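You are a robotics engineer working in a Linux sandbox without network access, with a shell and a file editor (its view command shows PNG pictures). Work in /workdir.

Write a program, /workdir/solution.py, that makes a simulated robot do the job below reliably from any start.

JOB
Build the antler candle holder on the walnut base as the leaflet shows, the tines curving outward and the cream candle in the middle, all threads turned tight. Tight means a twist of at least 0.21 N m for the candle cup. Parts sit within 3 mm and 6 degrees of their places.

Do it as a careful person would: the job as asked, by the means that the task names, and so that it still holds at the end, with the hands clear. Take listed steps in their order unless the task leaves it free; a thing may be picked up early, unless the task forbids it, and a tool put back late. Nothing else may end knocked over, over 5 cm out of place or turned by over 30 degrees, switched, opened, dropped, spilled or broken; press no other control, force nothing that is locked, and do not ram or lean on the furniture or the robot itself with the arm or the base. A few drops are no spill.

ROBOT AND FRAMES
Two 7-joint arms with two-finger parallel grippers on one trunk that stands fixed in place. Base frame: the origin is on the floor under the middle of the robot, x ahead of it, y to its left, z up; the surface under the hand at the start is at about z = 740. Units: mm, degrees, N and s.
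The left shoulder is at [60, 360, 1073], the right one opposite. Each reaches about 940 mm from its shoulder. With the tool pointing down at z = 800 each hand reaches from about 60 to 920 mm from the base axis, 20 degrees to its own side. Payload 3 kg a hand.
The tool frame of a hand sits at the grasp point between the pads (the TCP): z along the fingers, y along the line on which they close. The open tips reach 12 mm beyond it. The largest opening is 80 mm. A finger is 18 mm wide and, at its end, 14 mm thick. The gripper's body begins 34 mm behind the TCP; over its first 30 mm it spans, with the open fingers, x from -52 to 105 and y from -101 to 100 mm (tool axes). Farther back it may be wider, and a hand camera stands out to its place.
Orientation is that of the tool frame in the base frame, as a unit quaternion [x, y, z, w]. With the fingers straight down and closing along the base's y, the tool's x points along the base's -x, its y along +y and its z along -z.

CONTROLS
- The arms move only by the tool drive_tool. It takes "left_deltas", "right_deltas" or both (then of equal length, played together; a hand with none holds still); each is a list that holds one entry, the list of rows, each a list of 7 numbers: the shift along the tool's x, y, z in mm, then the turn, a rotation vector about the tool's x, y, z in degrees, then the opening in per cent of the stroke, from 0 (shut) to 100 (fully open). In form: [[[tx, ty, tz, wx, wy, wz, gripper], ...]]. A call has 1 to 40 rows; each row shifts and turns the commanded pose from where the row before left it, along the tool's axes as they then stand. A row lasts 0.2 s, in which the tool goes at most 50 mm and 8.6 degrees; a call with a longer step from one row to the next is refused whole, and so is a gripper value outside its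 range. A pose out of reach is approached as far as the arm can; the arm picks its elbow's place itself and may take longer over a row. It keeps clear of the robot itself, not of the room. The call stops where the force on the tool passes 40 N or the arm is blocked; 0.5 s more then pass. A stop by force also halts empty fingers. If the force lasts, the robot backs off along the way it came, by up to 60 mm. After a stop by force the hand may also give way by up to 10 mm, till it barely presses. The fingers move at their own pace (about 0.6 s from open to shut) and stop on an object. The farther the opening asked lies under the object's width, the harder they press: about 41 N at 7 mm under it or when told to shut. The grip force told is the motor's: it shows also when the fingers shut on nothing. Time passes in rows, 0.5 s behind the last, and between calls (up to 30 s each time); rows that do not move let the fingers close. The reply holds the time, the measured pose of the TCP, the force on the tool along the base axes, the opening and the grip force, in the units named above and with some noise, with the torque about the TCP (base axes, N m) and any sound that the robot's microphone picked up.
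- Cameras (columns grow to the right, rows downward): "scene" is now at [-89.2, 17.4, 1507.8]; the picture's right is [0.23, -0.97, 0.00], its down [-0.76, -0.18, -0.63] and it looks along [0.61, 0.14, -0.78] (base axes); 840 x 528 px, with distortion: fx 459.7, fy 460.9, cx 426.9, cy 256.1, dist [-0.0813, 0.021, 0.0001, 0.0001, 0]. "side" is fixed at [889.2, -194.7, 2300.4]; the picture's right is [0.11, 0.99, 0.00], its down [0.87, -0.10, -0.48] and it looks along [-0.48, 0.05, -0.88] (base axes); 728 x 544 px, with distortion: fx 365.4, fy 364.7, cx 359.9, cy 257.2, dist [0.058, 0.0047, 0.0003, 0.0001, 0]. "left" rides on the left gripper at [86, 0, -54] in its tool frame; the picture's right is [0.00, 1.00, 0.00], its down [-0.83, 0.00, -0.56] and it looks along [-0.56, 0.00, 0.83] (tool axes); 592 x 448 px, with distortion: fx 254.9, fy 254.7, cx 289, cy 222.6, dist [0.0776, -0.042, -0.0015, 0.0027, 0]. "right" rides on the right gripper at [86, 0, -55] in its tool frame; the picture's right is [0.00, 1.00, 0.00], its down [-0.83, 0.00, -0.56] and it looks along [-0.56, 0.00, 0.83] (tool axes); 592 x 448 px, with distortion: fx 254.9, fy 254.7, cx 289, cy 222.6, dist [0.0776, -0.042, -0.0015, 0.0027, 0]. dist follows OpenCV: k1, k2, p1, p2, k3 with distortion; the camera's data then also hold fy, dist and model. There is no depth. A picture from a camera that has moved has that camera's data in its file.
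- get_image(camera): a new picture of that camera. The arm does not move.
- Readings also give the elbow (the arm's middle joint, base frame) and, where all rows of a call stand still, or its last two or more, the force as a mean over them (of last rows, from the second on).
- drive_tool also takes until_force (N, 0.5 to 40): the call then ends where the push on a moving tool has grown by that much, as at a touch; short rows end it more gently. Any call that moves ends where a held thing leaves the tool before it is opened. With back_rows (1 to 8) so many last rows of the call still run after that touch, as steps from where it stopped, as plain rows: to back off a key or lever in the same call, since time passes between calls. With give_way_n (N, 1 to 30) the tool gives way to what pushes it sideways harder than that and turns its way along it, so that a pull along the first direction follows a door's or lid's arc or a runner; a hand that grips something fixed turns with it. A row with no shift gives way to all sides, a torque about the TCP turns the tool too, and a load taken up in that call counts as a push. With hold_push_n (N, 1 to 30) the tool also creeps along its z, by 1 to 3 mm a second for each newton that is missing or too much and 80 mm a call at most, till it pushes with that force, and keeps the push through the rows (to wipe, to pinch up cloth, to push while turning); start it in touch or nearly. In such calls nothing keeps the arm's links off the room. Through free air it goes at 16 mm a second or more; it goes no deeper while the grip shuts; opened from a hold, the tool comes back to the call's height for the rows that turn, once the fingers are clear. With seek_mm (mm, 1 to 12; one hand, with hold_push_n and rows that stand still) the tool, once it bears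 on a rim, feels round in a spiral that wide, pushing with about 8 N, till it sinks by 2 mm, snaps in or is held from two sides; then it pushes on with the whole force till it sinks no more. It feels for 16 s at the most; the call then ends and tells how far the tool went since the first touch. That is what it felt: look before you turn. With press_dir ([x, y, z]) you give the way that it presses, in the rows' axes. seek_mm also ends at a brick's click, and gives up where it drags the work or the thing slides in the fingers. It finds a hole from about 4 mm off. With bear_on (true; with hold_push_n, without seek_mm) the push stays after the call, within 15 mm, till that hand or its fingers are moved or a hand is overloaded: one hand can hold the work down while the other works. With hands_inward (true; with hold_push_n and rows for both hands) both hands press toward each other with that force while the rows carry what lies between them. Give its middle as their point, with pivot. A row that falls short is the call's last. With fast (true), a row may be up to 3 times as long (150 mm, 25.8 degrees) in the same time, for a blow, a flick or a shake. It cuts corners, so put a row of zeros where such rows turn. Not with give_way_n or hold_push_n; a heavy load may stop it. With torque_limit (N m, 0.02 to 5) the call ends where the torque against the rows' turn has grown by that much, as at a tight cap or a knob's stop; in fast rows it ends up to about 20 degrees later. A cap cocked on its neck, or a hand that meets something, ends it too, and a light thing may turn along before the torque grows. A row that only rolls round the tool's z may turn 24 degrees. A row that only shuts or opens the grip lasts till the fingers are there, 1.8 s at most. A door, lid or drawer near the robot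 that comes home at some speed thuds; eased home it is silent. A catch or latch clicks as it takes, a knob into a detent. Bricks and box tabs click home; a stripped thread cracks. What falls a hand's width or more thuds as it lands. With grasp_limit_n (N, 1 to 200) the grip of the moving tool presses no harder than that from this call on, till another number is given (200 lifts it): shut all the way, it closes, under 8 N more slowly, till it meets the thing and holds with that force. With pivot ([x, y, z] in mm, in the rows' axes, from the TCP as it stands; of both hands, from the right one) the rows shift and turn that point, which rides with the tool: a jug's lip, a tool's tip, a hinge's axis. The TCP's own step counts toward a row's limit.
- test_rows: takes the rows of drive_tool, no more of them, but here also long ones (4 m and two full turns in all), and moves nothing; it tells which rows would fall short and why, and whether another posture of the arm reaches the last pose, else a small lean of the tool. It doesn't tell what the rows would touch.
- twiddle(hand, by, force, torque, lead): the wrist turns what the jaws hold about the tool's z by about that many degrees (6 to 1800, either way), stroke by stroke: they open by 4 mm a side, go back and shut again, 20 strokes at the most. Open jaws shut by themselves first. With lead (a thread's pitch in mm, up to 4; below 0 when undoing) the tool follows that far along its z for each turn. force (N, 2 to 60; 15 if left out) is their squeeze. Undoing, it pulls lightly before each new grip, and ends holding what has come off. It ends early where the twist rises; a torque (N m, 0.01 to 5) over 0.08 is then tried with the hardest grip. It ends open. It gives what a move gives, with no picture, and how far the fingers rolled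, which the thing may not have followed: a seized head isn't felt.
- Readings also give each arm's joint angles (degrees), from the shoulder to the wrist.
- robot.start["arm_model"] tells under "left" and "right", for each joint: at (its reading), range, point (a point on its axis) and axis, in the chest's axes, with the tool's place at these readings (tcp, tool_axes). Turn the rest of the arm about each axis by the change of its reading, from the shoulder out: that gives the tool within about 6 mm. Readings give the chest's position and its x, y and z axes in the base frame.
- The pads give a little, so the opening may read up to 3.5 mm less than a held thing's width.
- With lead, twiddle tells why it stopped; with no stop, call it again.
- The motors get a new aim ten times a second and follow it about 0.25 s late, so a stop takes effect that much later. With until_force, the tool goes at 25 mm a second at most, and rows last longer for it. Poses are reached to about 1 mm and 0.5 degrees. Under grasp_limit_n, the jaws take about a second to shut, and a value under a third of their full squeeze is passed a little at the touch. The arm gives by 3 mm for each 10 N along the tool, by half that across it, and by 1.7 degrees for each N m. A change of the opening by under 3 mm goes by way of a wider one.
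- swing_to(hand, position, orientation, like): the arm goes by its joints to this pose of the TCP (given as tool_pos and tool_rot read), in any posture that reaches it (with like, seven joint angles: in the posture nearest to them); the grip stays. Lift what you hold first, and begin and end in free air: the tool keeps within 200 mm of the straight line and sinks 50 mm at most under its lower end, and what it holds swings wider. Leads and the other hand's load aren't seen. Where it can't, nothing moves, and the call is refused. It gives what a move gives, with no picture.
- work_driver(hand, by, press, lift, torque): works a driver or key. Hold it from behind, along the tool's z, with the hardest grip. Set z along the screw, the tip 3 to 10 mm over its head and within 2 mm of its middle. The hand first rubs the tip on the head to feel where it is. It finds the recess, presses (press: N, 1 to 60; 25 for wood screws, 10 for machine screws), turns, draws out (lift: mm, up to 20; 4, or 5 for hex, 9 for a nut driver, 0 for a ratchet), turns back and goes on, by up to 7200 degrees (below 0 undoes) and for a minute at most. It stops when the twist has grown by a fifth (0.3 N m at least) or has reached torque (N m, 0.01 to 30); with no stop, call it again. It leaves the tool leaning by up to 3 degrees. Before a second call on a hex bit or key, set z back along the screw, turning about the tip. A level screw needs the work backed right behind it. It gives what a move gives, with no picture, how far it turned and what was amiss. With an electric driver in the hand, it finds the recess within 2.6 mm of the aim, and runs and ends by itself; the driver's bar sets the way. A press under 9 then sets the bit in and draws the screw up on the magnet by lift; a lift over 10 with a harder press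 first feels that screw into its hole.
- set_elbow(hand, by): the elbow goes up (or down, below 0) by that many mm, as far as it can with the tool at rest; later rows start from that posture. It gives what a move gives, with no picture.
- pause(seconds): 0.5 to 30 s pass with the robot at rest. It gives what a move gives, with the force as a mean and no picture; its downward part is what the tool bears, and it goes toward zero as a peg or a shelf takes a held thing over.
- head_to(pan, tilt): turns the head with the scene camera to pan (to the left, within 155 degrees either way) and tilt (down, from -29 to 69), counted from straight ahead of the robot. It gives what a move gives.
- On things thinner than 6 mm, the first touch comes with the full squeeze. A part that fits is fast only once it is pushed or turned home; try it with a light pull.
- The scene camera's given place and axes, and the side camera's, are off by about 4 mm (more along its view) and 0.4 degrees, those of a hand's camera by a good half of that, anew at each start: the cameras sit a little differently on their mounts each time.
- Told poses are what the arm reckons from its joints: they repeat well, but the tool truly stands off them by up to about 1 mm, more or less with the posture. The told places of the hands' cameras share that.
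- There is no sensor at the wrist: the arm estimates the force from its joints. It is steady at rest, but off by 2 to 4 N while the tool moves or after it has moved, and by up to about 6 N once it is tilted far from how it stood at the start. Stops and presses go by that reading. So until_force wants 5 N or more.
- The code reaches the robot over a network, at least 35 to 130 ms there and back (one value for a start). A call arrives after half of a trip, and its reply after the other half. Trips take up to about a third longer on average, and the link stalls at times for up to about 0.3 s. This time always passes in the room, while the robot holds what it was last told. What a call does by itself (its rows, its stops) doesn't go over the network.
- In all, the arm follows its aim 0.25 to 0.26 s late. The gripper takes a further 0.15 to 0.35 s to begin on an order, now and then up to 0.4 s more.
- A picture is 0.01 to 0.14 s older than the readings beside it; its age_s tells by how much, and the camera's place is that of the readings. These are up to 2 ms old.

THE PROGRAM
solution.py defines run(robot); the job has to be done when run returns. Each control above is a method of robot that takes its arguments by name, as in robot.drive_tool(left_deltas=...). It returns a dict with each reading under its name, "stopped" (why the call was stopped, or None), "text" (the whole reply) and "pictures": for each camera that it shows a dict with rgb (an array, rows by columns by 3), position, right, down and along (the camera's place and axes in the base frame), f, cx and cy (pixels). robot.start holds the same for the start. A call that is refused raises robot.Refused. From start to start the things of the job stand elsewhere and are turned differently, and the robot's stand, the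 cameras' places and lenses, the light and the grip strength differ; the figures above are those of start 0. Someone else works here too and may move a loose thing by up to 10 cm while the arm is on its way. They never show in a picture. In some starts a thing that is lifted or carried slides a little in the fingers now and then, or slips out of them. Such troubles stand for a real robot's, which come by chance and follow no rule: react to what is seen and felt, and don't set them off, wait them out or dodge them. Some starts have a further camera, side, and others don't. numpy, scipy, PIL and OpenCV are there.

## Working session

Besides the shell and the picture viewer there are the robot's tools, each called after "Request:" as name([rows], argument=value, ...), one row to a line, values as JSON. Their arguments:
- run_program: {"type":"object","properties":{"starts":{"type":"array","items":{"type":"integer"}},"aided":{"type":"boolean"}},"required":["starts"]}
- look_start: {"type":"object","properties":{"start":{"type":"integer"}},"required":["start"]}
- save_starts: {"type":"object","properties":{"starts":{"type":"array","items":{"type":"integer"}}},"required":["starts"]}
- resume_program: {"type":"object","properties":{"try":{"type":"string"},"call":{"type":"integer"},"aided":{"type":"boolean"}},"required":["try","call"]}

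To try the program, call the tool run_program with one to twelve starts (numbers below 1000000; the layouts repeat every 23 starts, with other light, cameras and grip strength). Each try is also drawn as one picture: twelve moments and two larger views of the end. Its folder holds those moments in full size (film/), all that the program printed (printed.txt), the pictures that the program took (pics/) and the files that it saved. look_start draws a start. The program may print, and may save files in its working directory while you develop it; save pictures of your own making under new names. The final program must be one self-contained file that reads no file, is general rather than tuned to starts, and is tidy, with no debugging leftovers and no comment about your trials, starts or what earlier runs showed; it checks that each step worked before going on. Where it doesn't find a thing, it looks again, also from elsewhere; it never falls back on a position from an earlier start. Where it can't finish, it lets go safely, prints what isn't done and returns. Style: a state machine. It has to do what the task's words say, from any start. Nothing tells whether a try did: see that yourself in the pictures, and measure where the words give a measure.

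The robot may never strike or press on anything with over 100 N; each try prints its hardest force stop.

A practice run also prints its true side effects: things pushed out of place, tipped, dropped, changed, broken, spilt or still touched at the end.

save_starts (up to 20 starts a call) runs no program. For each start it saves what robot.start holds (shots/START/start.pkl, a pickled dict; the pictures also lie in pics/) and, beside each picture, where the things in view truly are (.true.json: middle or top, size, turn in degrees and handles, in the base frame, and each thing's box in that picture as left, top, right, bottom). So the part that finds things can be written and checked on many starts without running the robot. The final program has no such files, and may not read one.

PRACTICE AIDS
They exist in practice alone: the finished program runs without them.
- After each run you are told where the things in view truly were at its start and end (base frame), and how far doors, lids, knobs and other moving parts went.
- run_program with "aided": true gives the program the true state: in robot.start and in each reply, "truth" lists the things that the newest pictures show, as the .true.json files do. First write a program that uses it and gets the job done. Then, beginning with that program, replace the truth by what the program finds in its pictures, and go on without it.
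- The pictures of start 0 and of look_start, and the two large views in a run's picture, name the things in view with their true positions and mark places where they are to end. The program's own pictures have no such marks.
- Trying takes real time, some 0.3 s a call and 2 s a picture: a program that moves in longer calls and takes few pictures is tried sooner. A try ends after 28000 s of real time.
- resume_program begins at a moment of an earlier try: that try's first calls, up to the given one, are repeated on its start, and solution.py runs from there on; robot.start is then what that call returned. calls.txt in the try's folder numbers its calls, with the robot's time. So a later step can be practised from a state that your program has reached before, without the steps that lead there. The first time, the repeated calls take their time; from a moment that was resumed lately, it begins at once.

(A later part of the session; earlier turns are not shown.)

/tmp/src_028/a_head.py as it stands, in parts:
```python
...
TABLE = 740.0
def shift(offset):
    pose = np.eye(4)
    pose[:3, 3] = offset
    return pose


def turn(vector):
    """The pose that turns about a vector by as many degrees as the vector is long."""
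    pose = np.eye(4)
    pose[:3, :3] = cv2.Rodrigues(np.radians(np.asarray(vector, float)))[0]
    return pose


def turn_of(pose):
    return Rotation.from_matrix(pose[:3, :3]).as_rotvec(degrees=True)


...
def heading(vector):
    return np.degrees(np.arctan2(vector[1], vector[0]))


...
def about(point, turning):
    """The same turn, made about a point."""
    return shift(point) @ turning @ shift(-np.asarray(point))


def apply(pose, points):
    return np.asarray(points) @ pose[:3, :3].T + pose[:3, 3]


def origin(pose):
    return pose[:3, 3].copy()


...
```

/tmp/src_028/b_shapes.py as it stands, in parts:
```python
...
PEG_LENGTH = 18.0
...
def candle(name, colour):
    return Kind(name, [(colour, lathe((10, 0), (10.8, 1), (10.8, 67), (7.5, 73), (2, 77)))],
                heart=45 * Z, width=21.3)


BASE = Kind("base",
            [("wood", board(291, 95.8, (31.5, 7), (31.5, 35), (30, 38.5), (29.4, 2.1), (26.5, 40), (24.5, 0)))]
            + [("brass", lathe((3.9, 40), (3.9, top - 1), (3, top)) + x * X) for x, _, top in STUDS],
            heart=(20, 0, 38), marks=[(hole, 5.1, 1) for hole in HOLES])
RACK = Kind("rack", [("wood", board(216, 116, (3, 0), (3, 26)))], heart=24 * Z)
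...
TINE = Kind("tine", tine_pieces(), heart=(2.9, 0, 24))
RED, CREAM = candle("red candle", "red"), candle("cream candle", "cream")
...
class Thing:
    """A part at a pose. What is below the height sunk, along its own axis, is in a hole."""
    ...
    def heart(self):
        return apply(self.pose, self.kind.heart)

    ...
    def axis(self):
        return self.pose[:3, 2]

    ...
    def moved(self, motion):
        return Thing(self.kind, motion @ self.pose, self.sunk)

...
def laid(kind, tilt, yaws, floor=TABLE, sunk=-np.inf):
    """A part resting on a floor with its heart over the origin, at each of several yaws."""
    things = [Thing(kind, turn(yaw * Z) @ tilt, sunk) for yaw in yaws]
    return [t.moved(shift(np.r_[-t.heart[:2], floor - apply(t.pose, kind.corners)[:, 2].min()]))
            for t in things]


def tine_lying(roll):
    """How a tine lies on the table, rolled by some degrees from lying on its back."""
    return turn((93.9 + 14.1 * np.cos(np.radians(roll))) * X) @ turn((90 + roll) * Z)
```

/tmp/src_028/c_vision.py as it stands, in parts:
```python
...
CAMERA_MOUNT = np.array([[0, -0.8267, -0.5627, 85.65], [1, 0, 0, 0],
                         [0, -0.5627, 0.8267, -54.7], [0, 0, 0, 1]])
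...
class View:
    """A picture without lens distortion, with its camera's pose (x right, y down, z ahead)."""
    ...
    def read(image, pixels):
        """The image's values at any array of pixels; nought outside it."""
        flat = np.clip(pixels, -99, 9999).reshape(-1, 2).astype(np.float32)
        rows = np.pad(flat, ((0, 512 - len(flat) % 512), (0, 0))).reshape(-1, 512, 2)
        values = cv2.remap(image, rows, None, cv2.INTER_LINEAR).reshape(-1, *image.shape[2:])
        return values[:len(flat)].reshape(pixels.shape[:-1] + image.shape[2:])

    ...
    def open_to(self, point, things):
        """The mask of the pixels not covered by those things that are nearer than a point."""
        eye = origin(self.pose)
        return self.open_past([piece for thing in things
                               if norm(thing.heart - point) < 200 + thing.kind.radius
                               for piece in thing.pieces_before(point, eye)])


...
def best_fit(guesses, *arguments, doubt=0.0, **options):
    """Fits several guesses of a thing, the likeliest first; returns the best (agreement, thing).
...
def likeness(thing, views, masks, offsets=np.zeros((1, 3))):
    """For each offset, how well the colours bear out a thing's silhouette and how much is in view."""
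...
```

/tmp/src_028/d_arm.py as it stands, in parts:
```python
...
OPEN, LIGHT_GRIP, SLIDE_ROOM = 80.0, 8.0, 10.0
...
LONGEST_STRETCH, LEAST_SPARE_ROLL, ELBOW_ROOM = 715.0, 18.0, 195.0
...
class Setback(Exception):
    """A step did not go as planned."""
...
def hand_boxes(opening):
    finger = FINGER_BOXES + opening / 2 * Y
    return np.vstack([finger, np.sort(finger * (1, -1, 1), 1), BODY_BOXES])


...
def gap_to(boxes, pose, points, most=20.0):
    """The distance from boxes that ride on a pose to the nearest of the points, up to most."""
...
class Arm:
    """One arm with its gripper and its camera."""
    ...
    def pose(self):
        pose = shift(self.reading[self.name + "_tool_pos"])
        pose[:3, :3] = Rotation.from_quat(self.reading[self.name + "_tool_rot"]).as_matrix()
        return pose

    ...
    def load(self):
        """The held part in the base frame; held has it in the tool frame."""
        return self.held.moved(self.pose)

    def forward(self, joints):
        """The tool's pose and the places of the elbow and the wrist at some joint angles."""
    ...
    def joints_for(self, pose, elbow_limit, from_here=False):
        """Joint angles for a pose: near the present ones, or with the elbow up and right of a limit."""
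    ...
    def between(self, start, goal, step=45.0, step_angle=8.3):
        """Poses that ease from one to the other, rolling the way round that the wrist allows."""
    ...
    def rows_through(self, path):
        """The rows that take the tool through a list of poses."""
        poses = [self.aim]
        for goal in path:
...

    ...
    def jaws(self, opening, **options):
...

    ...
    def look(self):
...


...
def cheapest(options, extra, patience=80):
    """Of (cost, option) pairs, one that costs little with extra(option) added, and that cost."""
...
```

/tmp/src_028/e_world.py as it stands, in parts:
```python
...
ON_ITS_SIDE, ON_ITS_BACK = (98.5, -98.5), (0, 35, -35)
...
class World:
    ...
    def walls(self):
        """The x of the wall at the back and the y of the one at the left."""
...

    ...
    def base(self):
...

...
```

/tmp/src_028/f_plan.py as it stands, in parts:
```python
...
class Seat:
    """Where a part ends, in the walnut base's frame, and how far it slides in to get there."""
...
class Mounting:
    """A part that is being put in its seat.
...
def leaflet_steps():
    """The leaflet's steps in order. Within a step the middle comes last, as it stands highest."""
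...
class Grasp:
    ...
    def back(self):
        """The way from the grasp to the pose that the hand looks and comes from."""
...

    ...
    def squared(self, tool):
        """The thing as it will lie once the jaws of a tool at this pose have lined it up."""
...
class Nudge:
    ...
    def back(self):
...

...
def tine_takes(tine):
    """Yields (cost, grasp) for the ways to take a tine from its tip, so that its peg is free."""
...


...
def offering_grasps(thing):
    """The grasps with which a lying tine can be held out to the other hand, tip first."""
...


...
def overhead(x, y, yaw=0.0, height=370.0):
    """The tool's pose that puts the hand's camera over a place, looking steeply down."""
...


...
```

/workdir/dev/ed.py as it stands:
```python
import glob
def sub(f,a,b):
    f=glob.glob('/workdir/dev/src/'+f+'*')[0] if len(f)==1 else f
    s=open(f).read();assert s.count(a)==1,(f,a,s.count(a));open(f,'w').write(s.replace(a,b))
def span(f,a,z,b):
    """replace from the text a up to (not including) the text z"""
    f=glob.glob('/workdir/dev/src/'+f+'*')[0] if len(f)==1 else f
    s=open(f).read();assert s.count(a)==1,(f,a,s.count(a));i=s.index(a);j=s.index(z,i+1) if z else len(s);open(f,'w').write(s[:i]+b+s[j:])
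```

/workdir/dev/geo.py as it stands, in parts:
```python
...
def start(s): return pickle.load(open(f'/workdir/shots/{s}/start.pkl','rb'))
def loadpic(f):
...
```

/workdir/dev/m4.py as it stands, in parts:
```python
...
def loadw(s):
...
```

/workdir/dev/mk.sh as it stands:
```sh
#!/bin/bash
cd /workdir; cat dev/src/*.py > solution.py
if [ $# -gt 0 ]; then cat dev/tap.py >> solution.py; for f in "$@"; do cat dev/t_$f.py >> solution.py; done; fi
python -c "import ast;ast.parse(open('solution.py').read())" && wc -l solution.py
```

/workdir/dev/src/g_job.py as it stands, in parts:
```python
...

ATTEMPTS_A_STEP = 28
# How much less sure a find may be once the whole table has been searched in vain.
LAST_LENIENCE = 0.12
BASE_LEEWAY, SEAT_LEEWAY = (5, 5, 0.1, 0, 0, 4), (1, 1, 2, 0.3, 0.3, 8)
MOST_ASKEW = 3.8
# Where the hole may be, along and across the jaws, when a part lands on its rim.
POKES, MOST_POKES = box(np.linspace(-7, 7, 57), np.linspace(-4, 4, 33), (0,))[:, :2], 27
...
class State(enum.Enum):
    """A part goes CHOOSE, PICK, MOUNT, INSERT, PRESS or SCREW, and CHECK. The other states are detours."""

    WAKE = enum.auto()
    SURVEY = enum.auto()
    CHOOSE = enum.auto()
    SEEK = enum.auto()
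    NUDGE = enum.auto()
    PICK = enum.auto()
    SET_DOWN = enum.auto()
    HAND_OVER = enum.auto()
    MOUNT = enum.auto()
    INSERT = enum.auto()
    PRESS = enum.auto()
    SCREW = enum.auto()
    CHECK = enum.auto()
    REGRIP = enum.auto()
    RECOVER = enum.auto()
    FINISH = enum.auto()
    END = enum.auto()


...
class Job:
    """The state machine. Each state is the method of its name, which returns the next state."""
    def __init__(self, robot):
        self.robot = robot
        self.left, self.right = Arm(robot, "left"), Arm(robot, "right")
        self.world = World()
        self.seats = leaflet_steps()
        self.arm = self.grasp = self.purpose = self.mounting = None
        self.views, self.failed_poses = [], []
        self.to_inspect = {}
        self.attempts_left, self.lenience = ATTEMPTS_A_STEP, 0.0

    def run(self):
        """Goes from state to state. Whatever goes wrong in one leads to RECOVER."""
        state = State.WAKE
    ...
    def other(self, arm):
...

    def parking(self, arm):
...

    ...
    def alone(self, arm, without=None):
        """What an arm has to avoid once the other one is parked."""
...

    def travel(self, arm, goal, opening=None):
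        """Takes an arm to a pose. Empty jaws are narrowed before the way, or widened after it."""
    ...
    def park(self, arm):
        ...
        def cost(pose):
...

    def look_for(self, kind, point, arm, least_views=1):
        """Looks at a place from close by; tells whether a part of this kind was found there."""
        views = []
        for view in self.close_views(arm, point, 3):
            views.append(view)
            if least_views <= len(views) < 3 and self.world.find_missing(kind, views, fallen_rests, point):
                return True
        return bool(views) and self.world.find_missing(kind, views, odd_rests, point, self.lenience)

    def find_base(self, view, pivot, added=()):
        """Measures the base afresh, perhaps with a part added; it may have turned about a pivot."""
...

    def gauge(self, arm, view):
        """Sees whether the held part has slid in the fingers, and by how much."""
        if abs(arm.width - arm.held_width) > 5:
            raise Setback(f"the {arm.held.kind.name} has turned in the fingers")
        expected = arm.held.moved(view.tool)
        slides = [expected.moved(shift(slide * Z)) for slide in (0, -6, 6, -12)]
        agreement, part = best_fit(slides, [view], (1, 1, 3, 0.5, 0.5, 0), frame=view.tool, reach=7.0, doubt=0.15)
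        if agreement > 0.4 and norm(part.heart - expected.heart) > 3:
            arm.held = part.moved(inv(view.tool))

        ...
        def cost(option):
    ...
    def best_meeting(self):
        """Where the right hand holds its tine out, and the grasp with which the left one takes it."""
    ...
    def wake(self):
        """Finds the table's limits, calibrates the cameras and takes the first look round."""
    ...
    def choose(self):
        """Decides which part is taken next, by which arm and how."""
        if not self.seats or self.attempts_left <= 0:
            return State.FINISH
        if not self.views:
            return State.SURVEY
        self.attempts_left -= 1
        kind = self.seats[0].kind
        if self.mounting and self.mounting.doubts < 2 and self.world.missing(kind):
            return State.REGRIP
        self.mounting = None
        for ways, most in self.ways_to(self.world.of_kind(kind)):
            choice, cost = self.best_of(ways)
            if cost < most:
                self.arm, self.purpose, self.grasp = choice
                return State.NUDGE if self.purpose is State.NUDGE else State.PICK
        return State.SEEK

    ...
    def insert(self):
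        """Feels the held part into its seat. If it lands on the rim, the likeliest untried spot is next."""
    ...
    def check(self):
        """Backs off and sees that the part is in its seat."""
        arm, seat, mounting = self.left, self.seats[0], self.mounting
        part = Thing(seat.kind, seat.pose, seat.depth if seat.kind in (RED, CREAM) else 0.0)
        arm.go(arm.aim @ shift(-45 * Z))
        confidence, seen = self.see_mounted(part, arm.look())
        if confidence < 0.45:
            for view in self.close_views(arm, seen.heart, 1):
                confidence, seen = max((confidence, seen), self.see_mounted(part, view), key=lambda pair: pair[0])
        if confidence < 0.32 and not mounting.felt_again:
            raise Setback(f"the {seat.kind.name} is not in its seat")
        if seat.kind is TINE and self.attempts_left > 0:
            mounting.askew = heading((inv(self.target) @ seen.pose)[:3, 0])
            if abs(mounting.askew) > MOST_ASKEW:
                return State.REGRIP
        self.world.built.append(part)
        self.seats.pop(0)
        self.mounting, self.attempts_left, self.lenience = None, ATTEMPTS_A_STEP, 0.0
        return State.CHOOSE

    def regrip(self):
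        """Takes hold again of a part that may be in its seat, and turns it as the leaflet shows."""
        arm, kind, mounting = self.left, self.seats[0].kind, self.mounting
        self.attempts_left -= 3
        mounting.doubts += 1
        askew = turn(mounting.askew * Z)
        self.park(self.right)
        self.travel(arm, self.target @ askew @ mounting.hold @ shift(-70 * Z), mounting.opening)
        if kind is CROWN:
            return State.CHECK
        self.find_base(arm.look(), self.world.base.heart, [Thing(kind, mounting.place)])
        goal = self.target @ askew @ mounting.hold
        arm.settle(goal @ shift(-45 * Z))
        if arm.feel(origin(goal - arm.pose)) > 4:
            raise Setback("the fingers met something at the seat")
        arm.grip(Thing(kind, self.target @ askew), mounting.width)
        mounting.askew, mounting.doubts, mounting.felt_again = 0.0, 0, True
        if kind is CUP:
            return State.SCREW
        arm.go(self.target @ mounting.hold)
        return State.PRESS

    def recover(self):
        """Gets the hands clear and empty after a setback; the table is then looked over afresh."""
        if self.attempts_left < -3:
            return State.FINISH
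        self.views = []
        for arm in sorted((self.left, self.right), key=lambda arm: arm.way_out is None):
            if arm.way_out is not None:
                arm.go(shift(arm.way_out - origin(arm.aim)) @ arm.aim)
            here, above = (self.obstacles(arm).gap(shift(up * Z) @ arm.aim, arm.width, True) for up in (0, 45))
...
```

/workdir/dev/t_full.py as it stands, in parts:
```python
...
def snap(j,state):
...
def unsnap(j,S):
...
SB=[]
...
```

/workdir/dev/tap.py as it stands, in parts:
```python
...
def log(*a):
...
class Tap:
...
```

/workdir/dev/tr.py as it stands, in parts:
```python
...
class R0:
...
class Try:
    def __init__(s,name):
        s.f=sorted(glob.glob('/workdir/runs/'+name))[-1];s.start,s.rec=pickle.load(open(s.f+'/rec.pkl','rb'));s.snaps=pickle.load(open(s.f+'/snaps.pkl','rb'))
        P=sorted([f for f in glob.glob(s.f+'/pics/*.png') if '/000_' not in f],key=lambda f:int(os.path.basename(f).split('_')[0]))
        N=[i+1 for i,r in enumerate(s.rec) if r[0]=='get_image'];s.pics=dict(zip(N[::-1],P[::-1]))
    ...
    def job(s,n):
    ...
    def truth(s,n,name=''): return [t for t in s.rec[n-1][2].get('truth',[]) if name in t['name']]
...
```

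View /workdir/v/a.png

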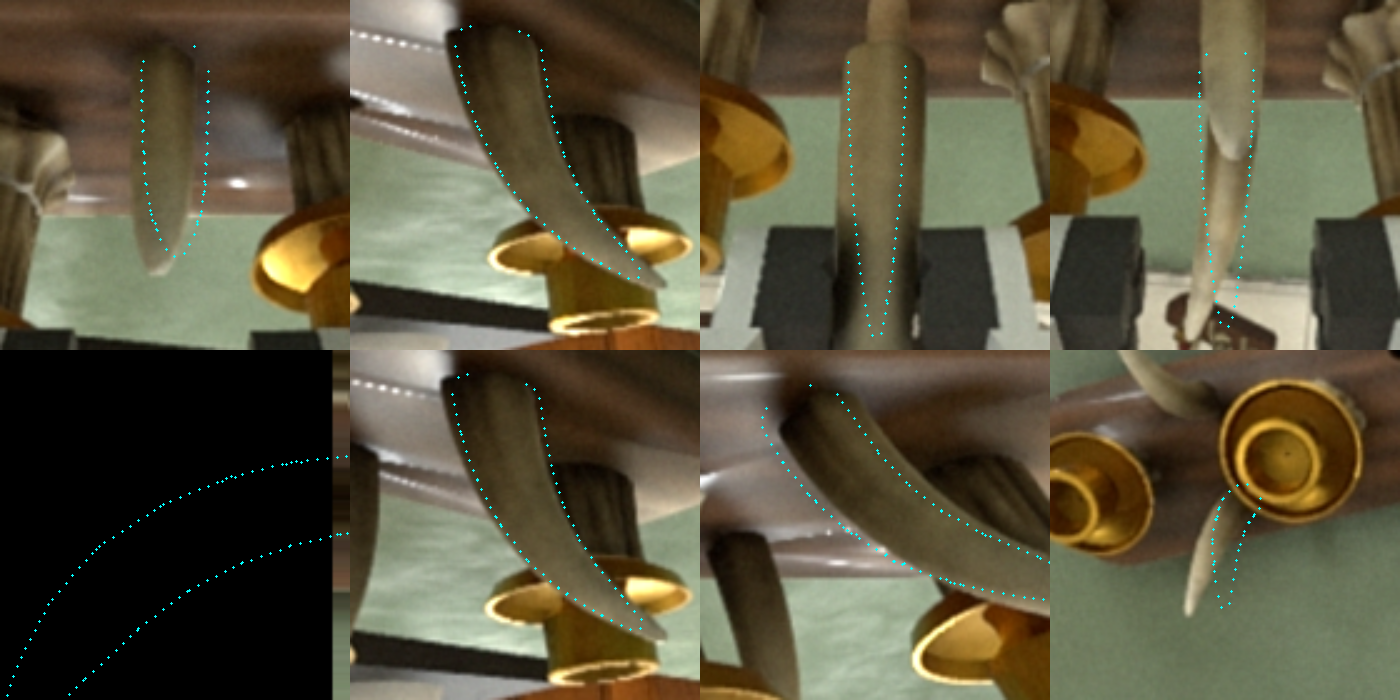

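```bash
cd /workdir/dev; cat m6.py; cat u4.py | head -40
```

```text
# dry planning of a whole job on the saved worlds, with a robot that only keeps its poses
from m4 import *
import core
class Dry:
    class Refused(Exception):pass
    def __init__(s,st): s.start=st;s.r=dict(st,stopped=None);s.t=0
    def drive_tool(s,**k):
        s.r=dict(s.r);n=0
        for h in('left','right'):
            if h+'_deltas' in k:
                P=shift(s.r[h+'_tool_pos']);P[:3,:3]=Rotation.from_quat(s.r[h+'_tool_rot']).as_matrix();n=len(k[h+'_deltas'][0])
                for r in k[h+'_deltas'][0]:
                    assert norm(r[:3])<=50 and (norm(r[3:6])<=8.6 or norm(r[3:5])<1e-6),r
                    P=P@shift(r[:3])@turn(r[3:6])
                s.r[h+'_tool_pos']=origin(P);s.r[h+'_tool_rot']=Rotation.from_matrix(P[:3,:3]).as_quat();s.r[h+'_gripper_width']=r[6]*.8 or s.w[h]
        for h in('left','right'):
            if h+'_deltas' in k and n>1:
                a=getattr(j,h);a.reading=s.r;q=a.joints_for(a.pose,0,True);s.r[h+'_joint angles']=q
                if h=='left':s.ey=max(getattr(s,'ey',0),a.forward(q)[1][1]-j.world.edge+546)
        if k.get('until_force')==18: s.r['left_tool_pos']=s.r['left_tool_pos']+8*Z;s.t+=1;return dict(s.r,stopped='x')
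        s.t+=n*.2+.6;return s.r
    def swing_to(s,hand,position,orientation,like):
        s.t+=.7+abs(np.subtract(like,s.r[hand+'_joint angles'])).max()/40
        s.r=dict(s.r,**{hand+'_tool_pos':position,hand+'_tool_rot':orientation,hand+'_joint angles':like});return s.r
class FakeView:
    open=None;pose=np.eye(4)
    def open_past(s,p):pass
core.locate=lambda *a,**k:1;core.fit=lambda *a,**k:1
Arm.look=lambda s:FakeView();Job.gauge=Job.find_base=lambda *a:1
def scr(s): s.left.let_go(40);return State.CHECK
Job.screw=scr
_bp=Job.best_place
def bp(s,a): g=_bp(s,a);s.lastp=g and g.thing;return g
Job.best_place=bp
def lf(s,k,p,a):
    t=s.lastp if s.purpose is not State.NUDGE else None
    if t is None:
        g=s.grasp;t=g.thing;d=unit(g.way);P=apply(g.pose,hand_corners(g.opening)[:48]);toe=P[P[:,2]<P[:,2].min()+5.5].mean(0);h=min((h for h in handles(t) if h[1]@d>.999),key=lambda h:norm((h[0]-toe)[:2]))
        t=list(pushed(t,h[0],d,s.world.room(t)))[:int(norm(g.way)/10)][-1][1]
    s.world.standing.append(t);return True
Job.see_mounted=lambda s,p,v:(1,p.moved(s.world.base.pose))
Job.look_for=lf
for s in map(int,sys.argv[1:]):
    R=Dry(start(s));j=Job(R);j.world=w=loadw(s);R.w={};j.views=[1];o=[];t0=time.time();st=State.CHOOSE;T={}
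    while st is not State.END:
        try:
            t1=time.time();nx=getattr(j,st.name.lower())();T[st.name[:4]]=T.get(st.name[:4],0)+time.time()-t1
            if nx in(State.PICK,State.NUDGE):
                g=j.grasp;R.w={'left':12,j.arm.name:getattr(g,'width',0)};lean=angle(g.pose[:3,2],-Z);gp=j.alone(j.arm,g.thing).gap(g.pose,g.opening)
                if j.purpose in(State.SET_DOWN,State.NUDGE):o.append('%s%s:%s%s%s%s'%('NUDGE'*(nx is State.NUDGE)+'CLEAR'*(g.thing.kind is not j.seats[0].kind),g.thing.kind.name[:3],j.arm.name[0],'%.0f'%lean if lean>2 else '','o%.0f'%(g.opening-g.width) if getattr(g,'play',0)==7 else '','g%.0f'%gp if gp<6 else ''))
                if len(o)>14: break
            if nx is State.SEEK: o.append('NO %s %s'%(j.seats[0].kind.name,[t.heart[:2].round().tolist() for t in w.of_kind(j.seats[0].kind)]));j.seats.pop(0);nx=State.CHOOSE
            st=nx;j.views=[1]
        except Setback as e: o.append('FAIL %s %s %s'%(st.name,j.seats[0].kind.name,e));break
    print(s,'ey %.0f sim %.0f cpu %.0f'%(R.ey,R.t,time.time()-t0),{k:round(v) for k,v in T.items() if v>8},*o,flush=True)
# dry planning of a whole job on the saved worlds, with a robot that only keeps its poses
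from m4 import *
import core
class Dry:
    class Refused(Exception):pass
    def __init__(s,st): s.start=st;s.r=dict(st,stopped=None);s.t=0
    def drive_tool(s,**k):
        s.r=dict(s.r);n=0
        for h in('left','right'):
            if h+'_deltas' in k:
                P=shift(s.r[h+'_tool_pos']);P[:3,:3]=Rotation.from_quat(s.r[h+'_tool_rot']).as_matrix();n=len(k[h+'_deltas'][0])
                for r in k[h+'_deltas'][0]:
                    assert norm(r[:3])<=50 and (norm(r[3:6])<=8.6 or norm(r[3:5])<1e-6),r
                    P=P@shift(r[:3])@turn(r[3:6])
                s.r[h+'_tool_pos']=origin(P);s.r[h+'_tool_rot']=Rotation.from_matrix(P[:3,:3]).as_quat();s.r[h+'_gripper_width']=r[6]*.8 or s.w[h]
        for h in('left','right'):
            if h+'_deltas' in k and n>1:
                a=getattr(j,h);a.reading=s.r;q=a.joints_for(a.pose,0,True);s.r[h+'_joint angles']=q
                if h=='left':s.ey=max(getattr(s,'ey',0),a.forward(q)[1][1]-j.world.edge+546)
        if k.get('until_force')==18: s.r['left_tool_pos']=s.r['left_tool_pos']+8*Z;s.t+=1;return dict(s.r,stopped='x')
        s.t+=n*.2+.6;return s.r
    def swing_to(s,hand,position,orientation,like):
        s.t+=.7+abs(np.subtract(like,s.r[hand+'_joint angles'])).max()/40
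        s.r=dict(s.r,**{hand+'_tool_pos':position,hand+'_tool_rot':orientation,hand+'_joint angles':like});return s.r
class FakeView:
    open=None;pose=np.eye(4)
    def open_past(s,p):pass
core.locate=lambda *a,**k:1;core.fit=lambda *a,**k:1
Arm.look=lambda s:FakeView();Job.gauge=Job.find_base=lambda *a:1
def scr(s): s.left.let_go(40);return State.CHECK
Job.screw=scr
_bp=Job.best_place
def bp(s,a): g=_bp(s,a);s.lastp=g and g.thing;return g
Job.best_place=bp
def lf(s,k,p,a):
    t=s.lastp if s.purpose is not State.NUDGE else None
    if t is None:
        g=s.grasp;t=g.thing;d=unit(g.way);P=apply(g.pose,hand_corners(g.opening)[:48]);toe=P[P[:,2]<P[:,2].min()+5.5].mean(0);h=min((h for h in handles(t) if h[1]@d>.999),key=lambda h:norm((h[0]-toe)[:2]))
        t=list(pushed(t,h[0],d,s.world.room(t)))[:int(norm(g.way)/10)][-1][1]
    s.world.standing.append(t);return True
```

```bash
cd /workdir/dev; python - <<'E'
s=open('m6.py').read()
s=s.replace("for s in map(int,sys.argv[1:]):",'''_go=Arm.go;_sw=Arm.swing
def dense(a,poses,what):
    W=j.world;pts=np.vstack([t.cloud for t in W.things if t.kind is not BASE and t not in W.leaflets]);B=hand_boxes(a.opening if not a.held else a.width)
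    g=[gap_to(B,p,pts,12.) for p in poses]
    if min(g)<min(4,g[0]-1.5,g[-1]-1.5):
        i=int(np.argmin(g));k=min(W.things,key=lambda t:gap_to(B,poses[i],t.cloud)+99*(t.kind is BASE));o.append('\\n  <%d %s %s gap %.1f>%.1f %s way %s>'%(17-len(j.seats),a.name[0],what,g[0],min(g),k.kind.name,(origin(poses[-1])-origin(poses[0])).round()))
def go(a,*path):
    if sys._getframe(1).f_code.co_name=='travel':
        P=[a.aim]
        for g in path:P+=a.between(P[-1],g,3.,2.)
        dense(a,P,'go%d'%len(a.rows_through(path)))
    return _go(a,*path)
def sw(a,goal,joints,*x):
    dense(a,[a.forward(q)[0] for q in np.linspace(a.joints,joints,int(norm(joints-a.joints)*1.5)+5)],'swing');return _sw(a,goal,joints,*x)
Arm.go=go;Arm.swing=sw
for s in map(int,sys.argv[1:]):''').replace("len(o)>14","len(o)>34")
open('w9.py','w').write(s)
E
(python w9.py 2 0 1 3 4 > /tmp/o0 2>&1 &  python w9.py 5 6 7 8 9; wait; cat /tmp/o0)
```

```text
All done.
5 ey 405 sim 714 cpu 123 {'CHOO': 80, 'PICK': 12, 'MOUN': 11, 'SET_': 11} sle:r cup:r15 tin:l25o23 tin:l7o19 NUDGEtin:l22g6 NUDGEtin:l27 tin:l24o25 tin:l15o21
All done.
6 ey 373 sim 745 cpu 121 {'CHOO': 29, 'PICK': 14, 'SET_': 57, 'MOUN': 10, 'HAND': 8} cro:r sle:r NUDGEpan:r19 pan:r15 tin:l tin:l7o30 NUDGEtin:r50g3 tin:r15
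All done.
7 ey 406 sim 650 cpu 85 {'CHOO': 41, 'PICK': 14, 'MOUN': 12, 'HAND': 9} tin:rg4 tin:l8o10 tin:l8o10 NUDGEtin:l14g4 tin:l5o10g5
All done.
8 ey 398 sim 732 cpu 62 {'CHOO': 12, 'PICK': 12, 'MOUN': 9, 'SET_': 20} sle:r15 pan:r pan:r15 tin:r tin:l tin:l16o31 NUDGEtin:l33g2 tin:l4o26
All done.
9 ey 409 sim 598 cpu 51 {'CHOO': 9, 'PICK': 14, 'MOUN': 13, 'SET_': 8} tin:l tin:l15 tin:l3o29 NO tine []
All done.
2 ey 454 sim 701 cpu 54 {'PICK': 17, 'MOUN': 14, 'HAND': 9} pan:r cup:r tin:l tin:l15 tin:l15 tin:l5o39
All done.
0 ey 394 sim 720 cpu 68 {'CHOO': 18, 'PICK': 15, 'SET_': 12, 'MOUN': 12, 'HAND': 9} cro:r sle:r11o9 tin:l tin:l26o22 tin:l10o8 red:l39o8
All done.
1 ey 408 sim 690 cpu 71 {'CHOO': 23, 'PICK': 13, 'SET_': 11, 'MOUN': 16} cro:r NUDGEpan:r30 pan:r15 tin:r15 tin:lo56 tin:l4o40
All done.
3 ey 383 sim 722 cpu 61 {'CHOO': 14, 'PICK': 14, 'MOUN': 11, 'SET_': 12, 'HAND': 8} sle:r15 pan:r15 tin:l tin:l15 tin:l32o19 tin:l3o15
All done.
4 ey 400 sim 726 cpu 69 {'CHOO': 36, 'PICK': 11} cro:r15 sle:r37o9 cup:r15 tin:l29o39 NUDGEtin:l14 tin:lg3
```

```bash
cd /workdir/dev; cat > w10.py <<'E'
from m4 import *
f='/workdir/runs/028_start163/pics/'
def tool(n):
    return View(loadpic(f+n+'.png')).pose@inv(CAMERA_MOUNT)
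for n in '463_left 471_left 477_left 488_left 492_right 500_left 502_left'.split():
    t=tool(n);print(n,origin(t).round(),'x',t[:3,0].round(2),'z',t[:3,2].round(2))
E
python w10.py; sed -e 's/if min(g)<min(4,g\[0\]-1.5,g\[-1\]-1.5):/if len(j.seats)==6:/; s/len(o)>34/len(j.seats)<6/; s/12\.) for p in poses/60.) for p in poses/; s/pts=np.vstack(\[t.cloud for t in W.things if t.kind is not BASE and t not in W.leaflets\])/pts=np.vstack([t.cloud for t in W.things if t.kind is TINE and t.axis[2]>.9]+[np.zeros((1,3))])/' w9.py > w11.py; python w11.py 2
```

```text
463_left [521.  46. 874.] x [ 0.93  0.24 -0.28] z [-0.27 -0.07 -0.96]
471_left [533.  49. 876.] x [ 0.93  0.24 -0.27] z [-0.27 -0.07 -0.96]
477_left [628. 277. 811.] x [-0.68  0.69  0.26] z [-0.18  0.18 -0.97]
488_left [580. 220. 872.] x [-0.84  0.48  0.26] z [-0.22  0.13 -0.97]
492_right [573. 225. 807.] x [-0.88  0.48  0.  ] z [-0.  0. -1.]
500_left [623. 114. 929.] x [ 0.14  0.67 -0.73] z [ 0.19 -0.74 -0.65]
502_left [622. 114. 929.] x [-0.97 -0.04 -0.23] z [ 0.19 -0.74 -0.64]
2 ey 368 sim 458 cpu 26 {'PICK': 9} pan:r cup:r tin:l tin:l15 
  <11 l go4 gap 12.3>12.3 tine way [ 0.  0. 30.]> 
  <11 l swing gap 36.8>35.5 rack way [ 94. 226.   0.]> 
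  <11 l go6 gap 60.0>60.0 rack way [  0.   0. -93.]> 
  <11 l swing gap 60.0>47.8 rack way [ -40. -410.   25.]> 
  <11 l swing gap 60.0>60.0 rack way [-151.  510.  191.]> 
  <11 r swing gap 60.0>60.0 rack way [ 198.  385. -212.]> 
  <11 r swing gap 60.0>60.0 rack way [ 52.  14. 181.]> 
  <11 l swing gap 60.0>60.0 rack way [ 181. -439.   67.]> 
  <11 l swing gap 60.0>60.0 rack way [ 0. -0.  0.]> 
  <11 r swing gap 60.0>60.0 rack way [-330. -339.   -5.]> 
  <11 r go5 gap 60.0>60.0 rack way [80.  0.  0.]> 
  <11 l swing gap 60.0>60.0 rack way [-296.   50. -148.]> 
  <11 l go6 gap 60.0>60.0 rack way [110.  70.   0.]> tin:l15
```

```bash
cd /workdir/dev; grep -n "def best_meeting" -A22 src/g_job.py; python - <<'E'
s=open('w11.py').read()
s=s[:s.index('for s in map')]+'''
R=Dry(start(2));j=Job(R);j.world=w=loadw(2);R.w={'left':12,'right':17};o=[]
S=leaflet_steps();w.built=[Thing(s.kind,s.pose,0.) for s in S[:11]];j.seats=S[11:]
print([t.heart for t in w.things if t.kind is TINE and t.axis[2]>.9], w.base.pose[:3,0])
w.base.pose=shift((471,86,TABLE))@turn(104*Z)
print([t.heart for t in w.things if t.kind is TINE and t.axis[2]>.9])
w.standing=[t for t in w.standing if t.kind in(BASE,RACK,RED,CREAM)]
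f='/workdir/runs/028_start163/pics/'
def tool(n): return View(loadpic(f+n+'.png')).pose@inv(CAMERA_MOUNT)
def put(a,p):
    p=shift(origin(p))@turn(turn_of(p));_sw(a,p,a.joints_for(p,w.walls[1]-ELBOW_ROOM));return p
put(j.right,j.parking(j.right));j.left.jaws(26);put(j.left,tool('471_left'));print(j.left.joints)
p=tool('477_left');j.travel(j.left,shift(origin(p))@turn(turn_of(p)),34)
j.left.jaws(80);put(j.left,tool('488_left'));j.park(j.left)
p=tool('492_right');p=shift(origin(p))@turn(turn_of(p));j.travel(j.right,p,34)
for roll in ON_ITS_SIDE:
  put(j.right,p)
  t=laid(TINE,tine_lying(roll),[0])[0];g=offering_grasps(t)[0][1];j.right.held=Thing(TINE,inv(g.pose)@t.pose);j.right.jaws(0)
  offer,take=j.best_meeting();print(origin(offer),offer[:3,2],origin(offer@j.right.held.pose@take.hold@shift(-55*Z)));q=j.right.joints
  j.travel(j.right,offer);print(q,j.right.joints)
print(*o)
'''
open('w12.py','w').write(s)
E
python w12.py
```

```text
305:    def best_meeting(self):
306-        """Where the right hand holds its tine out, and the grasp with which the left one takes it."""
307-        takes = [(cost + self.best_mounting(Thing(TINE, inv(grasp.hold)), grasp.opening)[1], grasp)
308-                 for cost, grasp in tine_takes(self.right.held)]
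309-        offers = [shift(place) @ turn(yaw * Z) @ turn(-tilt * Y) @ DOWN
310-                  for place in box((480, 560, 640), (-120, -40, 40), TABLE + np.array([130, 190, 250]))
311-                  for yaw in (90, 65, 45) for tilt in (60, 45)]
312-        tine, rights = self.right.held.pose, self.alone(self.right)
313-
314-        def cost(option):
315-            offer, take = option
316-            total = rights.cost([(offer, 40), (offer @ shift(-70 * Z), 40)])
317-            if total < np.inf:
318-                stations = [(offer @ tine @ take.hold @ shift(-back * Z), take.opening) for back in (0, 25, LOOK_BACK)]
319-                total += self.obstacles(self.left, other_pose=offer).cost(stations)
320-            return total
321-
322-        return cheapest([(own + 0.01 * norm(origin(offer) - origin(self.right.pose)) + self.right.strain(offer)
323-                          + self.left.strain(offer @ tine @ take.hold), (offer, take))
324-                         for offer in offers for own, take in takes], cost, 20)[0]
325-
326-    # ------------------------------------------------------------------------- the states
327-
[array([513.11,  42.65, 804.02])] [-0.25  0.97 -0.  ]
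[array([512.11,  44.72, 804.  ])]
[  26.21   24.21    4.61  114.47   11.55   53.35 -143.06]
[640.  40. 870.] [ 0.    0.87 -0.5 ] [667.79  96.49 942.28]
[46.28 63.1   4.2  58.34 -4.26 58.75 79.06] [  25.05   39.04    1.06  101.11   87.33   50.73 -132.3 ]
[640.  40. 870.] [ 0.    0.71 -0.71] [621.32 114.34 927.98]
[46.28 63.1   4.2  58.34 -4.26 58.75 79.06] [  22.98   37.44    7.57  101.16   66.35   37.67 -115.37]

  <11 l go4 gap 14.0>14.0 tine way [ 0.  0. 30.]> 
  <11 l swing gap 39.2>38.2 rack way [ 96. 228.   0.]> 
  <11 l go6 gap 60.0>60.0 rack way [  0.   0. -95.]> 
  <11 l swing gap 60.0>60.0 rack way [-140.  153.  128.]> 
  <11 r swing gap 60.0>47.5 rack way [ 183.  745. -213.]> 
  <11 r go6 gap 60.0>47.2 rack way [  0. -70.  63.]> 
  <11 r swing gap 53.2>31.5 rack way [  67. -115.   -0.]> 
  <11 r swing gap 60.0>17.5 tine way [  67. -185.   63.]>
```

Request:
save_starts(starts=[163,155])

```text
shots/163: start.pkl, pics/000_scene.true.json, pics/000_right.true.json, pics/000_left.true.json, pics/000_side.true.json
shots/155: start.pkl, pics/000_scene.true.json, pics/000_right.true.json, pics/000_left.true.json, pics/000_side.true.json
```

```bash
cd /workdir/dev; cat > /tmp/e.py <<'E'
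import sys;sys.path.insert(0,'/workdir/dev')
from ed import *
sub('g','ATTEMPTS_A_STEP = 28\n','ATTEMPTS_A_STEP, MOST_REVIEWS = 28, 8\n')
sub('g','MOST_ASKEW = 3.8\n','# By how many degrees a tine may seem turned when it has just been set, and later from above.\nMOST_ASKEW, MOST_ASKEW_LATER = 3.8, 5.0\n')
sub('g','''    CHECK = enum.auto()
''','''    CHECK = enum.auto()
    REVIEW = enum.auto()
''')
sub('g','''    """A part goes CHOOSE, PICK, MOUNT, INSERT, PRESS or SCREW, and CHECK. The other states are detours."""
''','''    """A part goes CHOOSE, PICK, MOUNT, INSERT, PRESS or SCREW, and CHECK.

    A REVIEW follows the last tine and the last candle. The other states are detours.
    """
''')
sub('g','''        self.attempts_left, self.lenience = ATTEMPTS_A_STEP, 0.0

''','''        self.attempts_left, self.lenience = ATTEMPTS_A_STEP, 0.0
        self.review_due, self.reviews_left = False, MOST_REVIEWS

''')
sub('g','''        if not self.seats or self.attempts_left <= 0:
            return State.FINISH
        if not self.views:
            return State.SURVEY
        self.attempts_left -= 1
''','''        if self.attempts_left <= 0:
            return State.FINISH
        if not self.views:
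            return State.SURVEY
        if self.review_due and self.reviews_left:
            return State.REVIEW
        if not self.seats:
            return State.FINISH
        self.attempts_left -= 1
''')
sub('g','''        self.mounting, self.attempts_left, self.lenience = None, ATTEMPTS_A_STEP, 0.0
        return State.CHOOSE
''','''        self.mounting, self.attempts_left, self.lenience = None, ATTEMPTS_A_STEP, 0.0
        self.review_due = seat.kind in (TINE, CREAM) and all(later.kind is not TINE for later in self.seats)
        return State.CHOOSE

    def review(self):
        """Looks down on the holder. A tine that has been turned since it was set counts as not done."""
        world = self.world
        self.reviews_left -= 1
        view = self.view_from_above(self.left, origin(world.base.pose))
        self.find_base(view, world.base.heart)
        for tine in [part for part in world.built if part.kind is TINE]:
            confidence, askew = self.see_turn(tine, view)
            if confidence < 0.32 or abs(askew) > MOST_ASKEW_LATER:
                self.reopen(tine, askew if confidence >= 0.32 else 0.0)
                return State.REGRIP
        self.review_due = False
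        return State.CHOOSE

    def reopen(self, tine, askew):
        """Makes a mounted tine's seat the next one again, and plans the grip that turns it back."""
        print(f"REVIEW: a tine is not as it was set; it seems turned by {askew:.0f} degrees")
        self.world.built.remove(tine)
        self.seats.insert(0, Seat(TINE, tine.pose, PEG_LENGTH))
        self.review_due = False
        obstacles, placed = self.alone(self.left), tine.moved(self.world.base.pose)
        take, _ = cheapest(tine_takes(placed), lambda take: obstacles.cost(
            (placed.pose @ turn(share * askew * Z) @ take.hold @ shift(-back * Z), take.opening)
            for share in (0, 0.5, 1) for back in (0, 35, 70)))
        if take is None:
            self.world.standing.append(placed.moved(about(origin(placed.pose), turn(askew * Z))))
            raise Setback("there is no room to turn the tine back")
        self.mounting = Mounting(tine.pose, take.hold, take.width, askew)
''')
sub('g','''    def look_for(self, kind''','''    def view_from_above(self, arm, point):
        """A view with the camera right over a place, high enough to clear the candles."""
        self.park(self.other(arm))
        obstacles = self.obstacles(arm)
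        poses = [overhead(*point[:2], yaw, 340.0) for yaw in range(0, 360, 30)]
        pose, _ = cheapest([(norm(turn_of(inv(arm.pose) @ pose)) / 40, pose) for pose in poses],
                           lambda pose: obstacles.cost([(pose, OPEN)]))
        if pose is None:
            raise Setback("the hand can't get over the holder")
        self.travel(arm, pose, OPEN)
        return arm.look()

    def look_for(self, kind''')
sub('g','''    def gauge(self, arm, view):''','''    def see_turn(self, tine, view):
        """How well a view from above shows a mounted tine, and by how many degrees it is turned."""
        place = self.world.base.pose @ tine.pose
        others = [thing for thing in self.world.things if thing.kind is not TINE]
        masks = [view.open_to(apply(place, TINE.heart), others)]
        guesses = sorted((Thing(TINE, place @ turn(yaw * Z), 0.0) for yaw in range(0, 360, 6)),
                         key=lambda guess: -likeness(guess, [view], masks)[0][0])
        agreement, seen = best_fit(guesses[:3], [view], SEAT_LEEWAY, others, frame=place)
        return (agreement + likeness(seen, [view], masks)[0][0]) / 2, heading((inv(place) @ seen.pose)[:3, 0])

    def gauge(self, arm, view):''')
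E
python /tmp/e.py; cat > w13.py <<'E'
from tr import *
R=[]
for f in sorted(glob.glob('/workdir/runs/02[357]_start*'))[int(sys.argv[1])::2]:
  if not os.path.isdir(f) or not os.path.exists(f+'/snaps.pkl'):continue
  T=Try(os.path.basename(f));c=0
  for n in sorted(T.pics)[::-1]:
    B=T.truth(n,'walnut');TT=[t for t in T.truth(n,'tine') if abs(t['centre'][2]-809)<2 and t['tilt']<3]
    p=json.load(open(T.pics[n][:-3]+'json'))['position']
    if not(B and TT and p[2]>1050 and norm(np.subtract(p,B[0]['centre'])[:2])<110):continue
    j=T.job(n-1);v=T.view(n,j)
    try:j.find_base(v,j.world.base.heart)
    except Setback: print('nobase',f,n);continue
    for t in j.world.built:
      if t.kind is TINE:
        x=min(TT,key=lambda x:norm(x['centre']-t.moved(j.world.base.pose).heart))
        if norm(x['centre']-t.moved(j.world.base.pose).heart)<20:
          t0=time.time();cf,a=j.see_turn(t,v);R.append((cf,a,(x['yaw']-B[0]['yaw']+90)%180-90,time.time()-t0))
    c+=1
    if c>=2:break
R=np.array(R);e=R[:,1]-R[:,2];print(len(R),'conf',np.sort(R[:,0])[:6],R[:,0].mean(),'err',e.mean(),e.std(),np.sort(abs(e))[-5:],'abs',np.sort(abs(R[:,1]))[-5:],R[:,3].mean())
E
python w13.py 0 > /tmp/o0 2>&1 & python w13.py 1; wait; cat /tmp/o0; ls ../runs/028_start163/pics/*.png | head -16 | xargs -n1 basename | tr '\n' ' '
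```

```text
nobase /workdir/runs/023_start91 762
nobase /workdir/runs/023_start93 757
44 conf [0.33 0.34 0.41 0.41 0.6  0.61] 0.7609691713250771 err -7.654161070310428 36.752641174694 [  4.49   6.06   8.03 175.51 176.05] abs [  4.49   5.06   7.03 174.51 175.05] 0.2608888366005637
51 conf [0.04 0.11 0.58 0.61 0.61 0.63] 0.7582592744661022 err -0.995093869749976 29.91738370528639 [  4.86   5.16   5.39 114.76 179.95] abs [  3.39   4.4    5.16 114.76 179.95] 0.25496698360817105
000_left.png 000_right.png 000_scene.png 000_side.png 001_left.png 003_left.png 004_right.png 007_left.png 008_right.png 010_left.png 011_right.png 014_left.png 015_right.png 017_left.png 022_left.png 032_left.png 
```

```bash
cd /workdir/dev; cat > t_res.py <<'E'


def run(robot):
    D=pickle.load(open('/workdir/dev/r163.pkl','rb'));late=robot.start['t']>900
    robot=Tap(robot);robot.start=robot.last={**D['start'],**robot.start}
    j=Job(robot);unsnap(j,D['snap']);w=j.world;S=leaflet_steps();n=12 if late else 11;t00=time.time();snaps={}
    w.built=[Thing(s.kind,s.pose,0.) for s in S[:n]];j.seats=S[n:];j.views=[None]
    w.standing=[t for t in w.standing if t.kind in(BASE,RACK,RED,CREAM) or t.kind is TINE and t.heart[0]<550 and (t.heart[1]>400 or not late)]
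    for a in(j.left,j.right): a.aim=a.pose;a.opening=a.width if a.width>20 else 0.
    def tru(*cams):
        for c in cams:
            robot.get_image(camera=c);log('  TRUTH',[(t['name'][-4:],t['centre'],t['yaw'],t['tilt']) for t in robot.truth if ('tine' in t['name'] and t['centre'][2]>770) or 'walnut' in t['name']])
    tru('left','side')
    if late:
        tg=w.base.pose@S[12].pose;g=min((g for _,g in tine_takes(Thing(TINE,tg))),key=lambda g:norm(turn_of(inv(tg@g.hold)@j.left.pose)))
        j.left.held,j.left.held_width=Thing(TINE,inv(g.hold)),g.width;j.wake=lambda:State.MOUNT
    else:
        t=laid(TINE,tine_lying(-98.5),[0])[0];g=offering_grasps(t)[0][1];j.right.held=g.squared(g.pose).moved(inv(g.pose));j.right.held_width=g.width;j.wake=lambda:State.HAND_OVER
        sw=Arm.swing
        def swing(a,goal,q,*x): log('  like',a.joints,q);sw(a,goal,q,*x);tru('side')
        Arm.swing=swing
    def wrap_state(name):
        f=getattr(j,name)
        def g():
            log('==',name,'left',len(j.seats),j.seats[0].kind.name if j.seats else '','call',robot.n,'real %.0f'%(time.time()-t00))
            snaps[robot.n]=snap(j,name.upper())
            if not late and name=='mount' or time.time()-t00>900: raise Quit
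            if late and name in('recover','press'): tru('left')
            if late and name=='choose' and not SB:
                SB.append(1);j.seats=[s for s in j.seats if s.kind is not TINE];j.views=[None]
                for yaw in (0,90,-90):
                    j.travel(j.left,overhead(*w.base.pose[:2,3],yaw,340.),OPEN);v=j.left.look();j.find_base(v,w.base.heart);log('  turn',np.array([j.see_turn(t,v) for t in w.built if t.kind is TINE]).T*[[100],[1]])
                tru('left')
            try: return f()
            except Exception as e: log('!!',repr(e));raise
        setattr(j,name,g)
    for s in State:
        if s is not State.END: wrap_state(s.name.lower())
    try: j.run()
    except Quit: print('quit, left',len(j.seats))
    except Exception: print(traceback.format_exc()[-900:])
    pickle.dump((robot.start,robot.rec),open('rec.pkl','wb'));pickle.dump(snaps,open('snaps.pkl','wb'))
E
cat > w14.py <<'E'
from tr import *
st=pickle.load(open('/workdir/shots/163/start.pkl','rb'));j=Job(R0(st));f='/workdir/runs/028_start163/pics/'
Q={'left':['001','003','007','010','014','017'],'right':['004','008','011','015']}
def sn(a):
    v=View(loadpic(f+Q[a.name].pop(0)+'_'+a.name+'.png'));off=origin(View(st['pictures'][a.name]).pose@inv(CAMERA_MOUNT))-st[a.name+'_tool_pos']
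    a.camera_offsets.append(off);v.tool=shift(-off)@v.pose@inv(CAMERA_MOUNT);v.opening=80;return v
Arm.snapshot=sn;Job.wake.__globals__['go_together']=lambda p:0
j.wake();w=j.world
for t in w.standing:print(t.kind.name,t.heart.round(),end=';')
print(heading(w.base.pose[:3,0]))
pickle.dump({'start':{k:v for k,v in st.items() if k!='pictures'},'snap':snap(j,'MOUNT')},open('r163.pkl','wb'))
E
python w14.py; cat > /tmp/e.py <<'E'
import sys;sys.path.insert(0,'/workdir/dev')
from ed import *
sub('g','''            if confidence < 0.32 or abs(askew) > MOST_ASKEW_LATER:
                self.reopen(tine, askew if confidence >= 0.32 else 0.0)
''','''            if confidence < 0.32 or abs(askew) > MOST_ASKEW_LATER:
                self.reopen(tine, askew if confidence > 0.45 else 0.0)
''')
E
python /tmp/e.py; ./mk.sh full res
```

```text
base [466. 105. 778.];rack [668. 403. 764.];red candle [739. 371. 790.];red candle [668. 370. 790.];cream candle [598. 370. 790.];pan [ 772. -185.  745.];pan [ 506. -223.  745.];pan [629. -36. 745.];cup [834. 375. 761.];cup [732. 167. 761.];cup [ 652. -187.  761.];sleeve [ 506. -143.  760.];sleeve [616. 135. 760.];sleeve [720.  74. 760.];crown [702. -65. 755.];tine [635. 272. 748.];tine [478. 495. 748.];tine [784. 252. 748.];tine [476. 294. 748.];104.71176377707492
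2490 solution.py
```

Request:
resume_program(try="028_start163", call=513, aided=true)

```text
start 163: the program ran to its end; ended at 1101 s after 117 calls; force stops 0; side effects: none; picture: runs/030_start163/film.png
truly, at the start (base frame, mm): walnut base middle [472.0, 85.0, 797.0], turned -75.0 degrees; knobbly antler crown middle [703.0, -63.0, 753.0], turned 75.0 degrees; antler sleeve middle [507.0, -140.0, 757.0], turned -100.0 degrees; drip pan middle [761.0, -182.0, 745.0], turned -132.0 degrees; candle middle [669.0, 370.0, 783.0], turned 90.0 degrees; antler sleeve middle [617.0, 134.0, 757.0], turned 98.0 degrees; drip pan middle [495.0, -221.0, 745.0], turned -22.0 degrees; candle middle [599.0, 370.0, 783.0], turned 90.0 degrees; antler sleeve middle [721.0, 73.0, 757.0], turned -72.0 degrees; drip pan middle [617.0, -35.0, 745.0], turned -75.0 degrees; candle middle [739.0, 370.0, 783.0], turned 90.0 degrees; antler tine middle [474.0, 284.0, 746.0], turned 85.0 degrees; antler tine middle [478.0, 485.0, 746.0], turned 98.0 degrees; antler tine middle [777.0, 245.0, 746.0], turned 52.0 degrees; antler tine middle [645.0, 273.0, 746.0], turned -151.0 degrees; candle cup middle [834.0, 375.0, 756.0], turned -137.0 degrees
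truly, at the end (base frame, mm): walnut base middle [471.0, 86.0, 797.0], turned -76.0 degrees; knobbly antler crown middle [471.0, 86.0, 793.0], turned -135.0 degrees; antler sleeve middle [495.0, -12.0, 797.0], turned 120.0 degrees; drip pan middle [472.0, 86.0, 845.0], turned -119.0 degrees; candle middle [447.0, 183.0, 870.0], turned 102.0 degrees; antler sleeve middle [447.0, 182.0, 797.0], turned 83.0 degrees; drip pan middle [447.0, 182.0, 819.0], turned 177.0 degrees; candle middle [471.0, 86.0, 896.0], turned 109.0 degrees; antler sleeve middle [471.0, 85.0, 823.0], turned 118.0 degrees; drip pan middle [495.0, -11.0, 819.0], turned -77.0 degrees; candle middle [495.0, -12.0, 870.0], turned -79.0 degrees; antler tine middle [497.0, 144.0, 809.0], turned -75.0 degrees; antler tine middle [478.0, 485.0, 746.0], turned 98.0 degrees; antler tine middle [521.0, 46.0, 809.0], turned -76.0 degrees; antler tine middle [445.0, 28.0, 809.0], turned 103.0 degrees; candle cup middle [447.0, 183.0, 833.0], turned -111.0 degrees
REVIEW: a tine is not as it was set; it seems turned by -23 degrees
All done.
```

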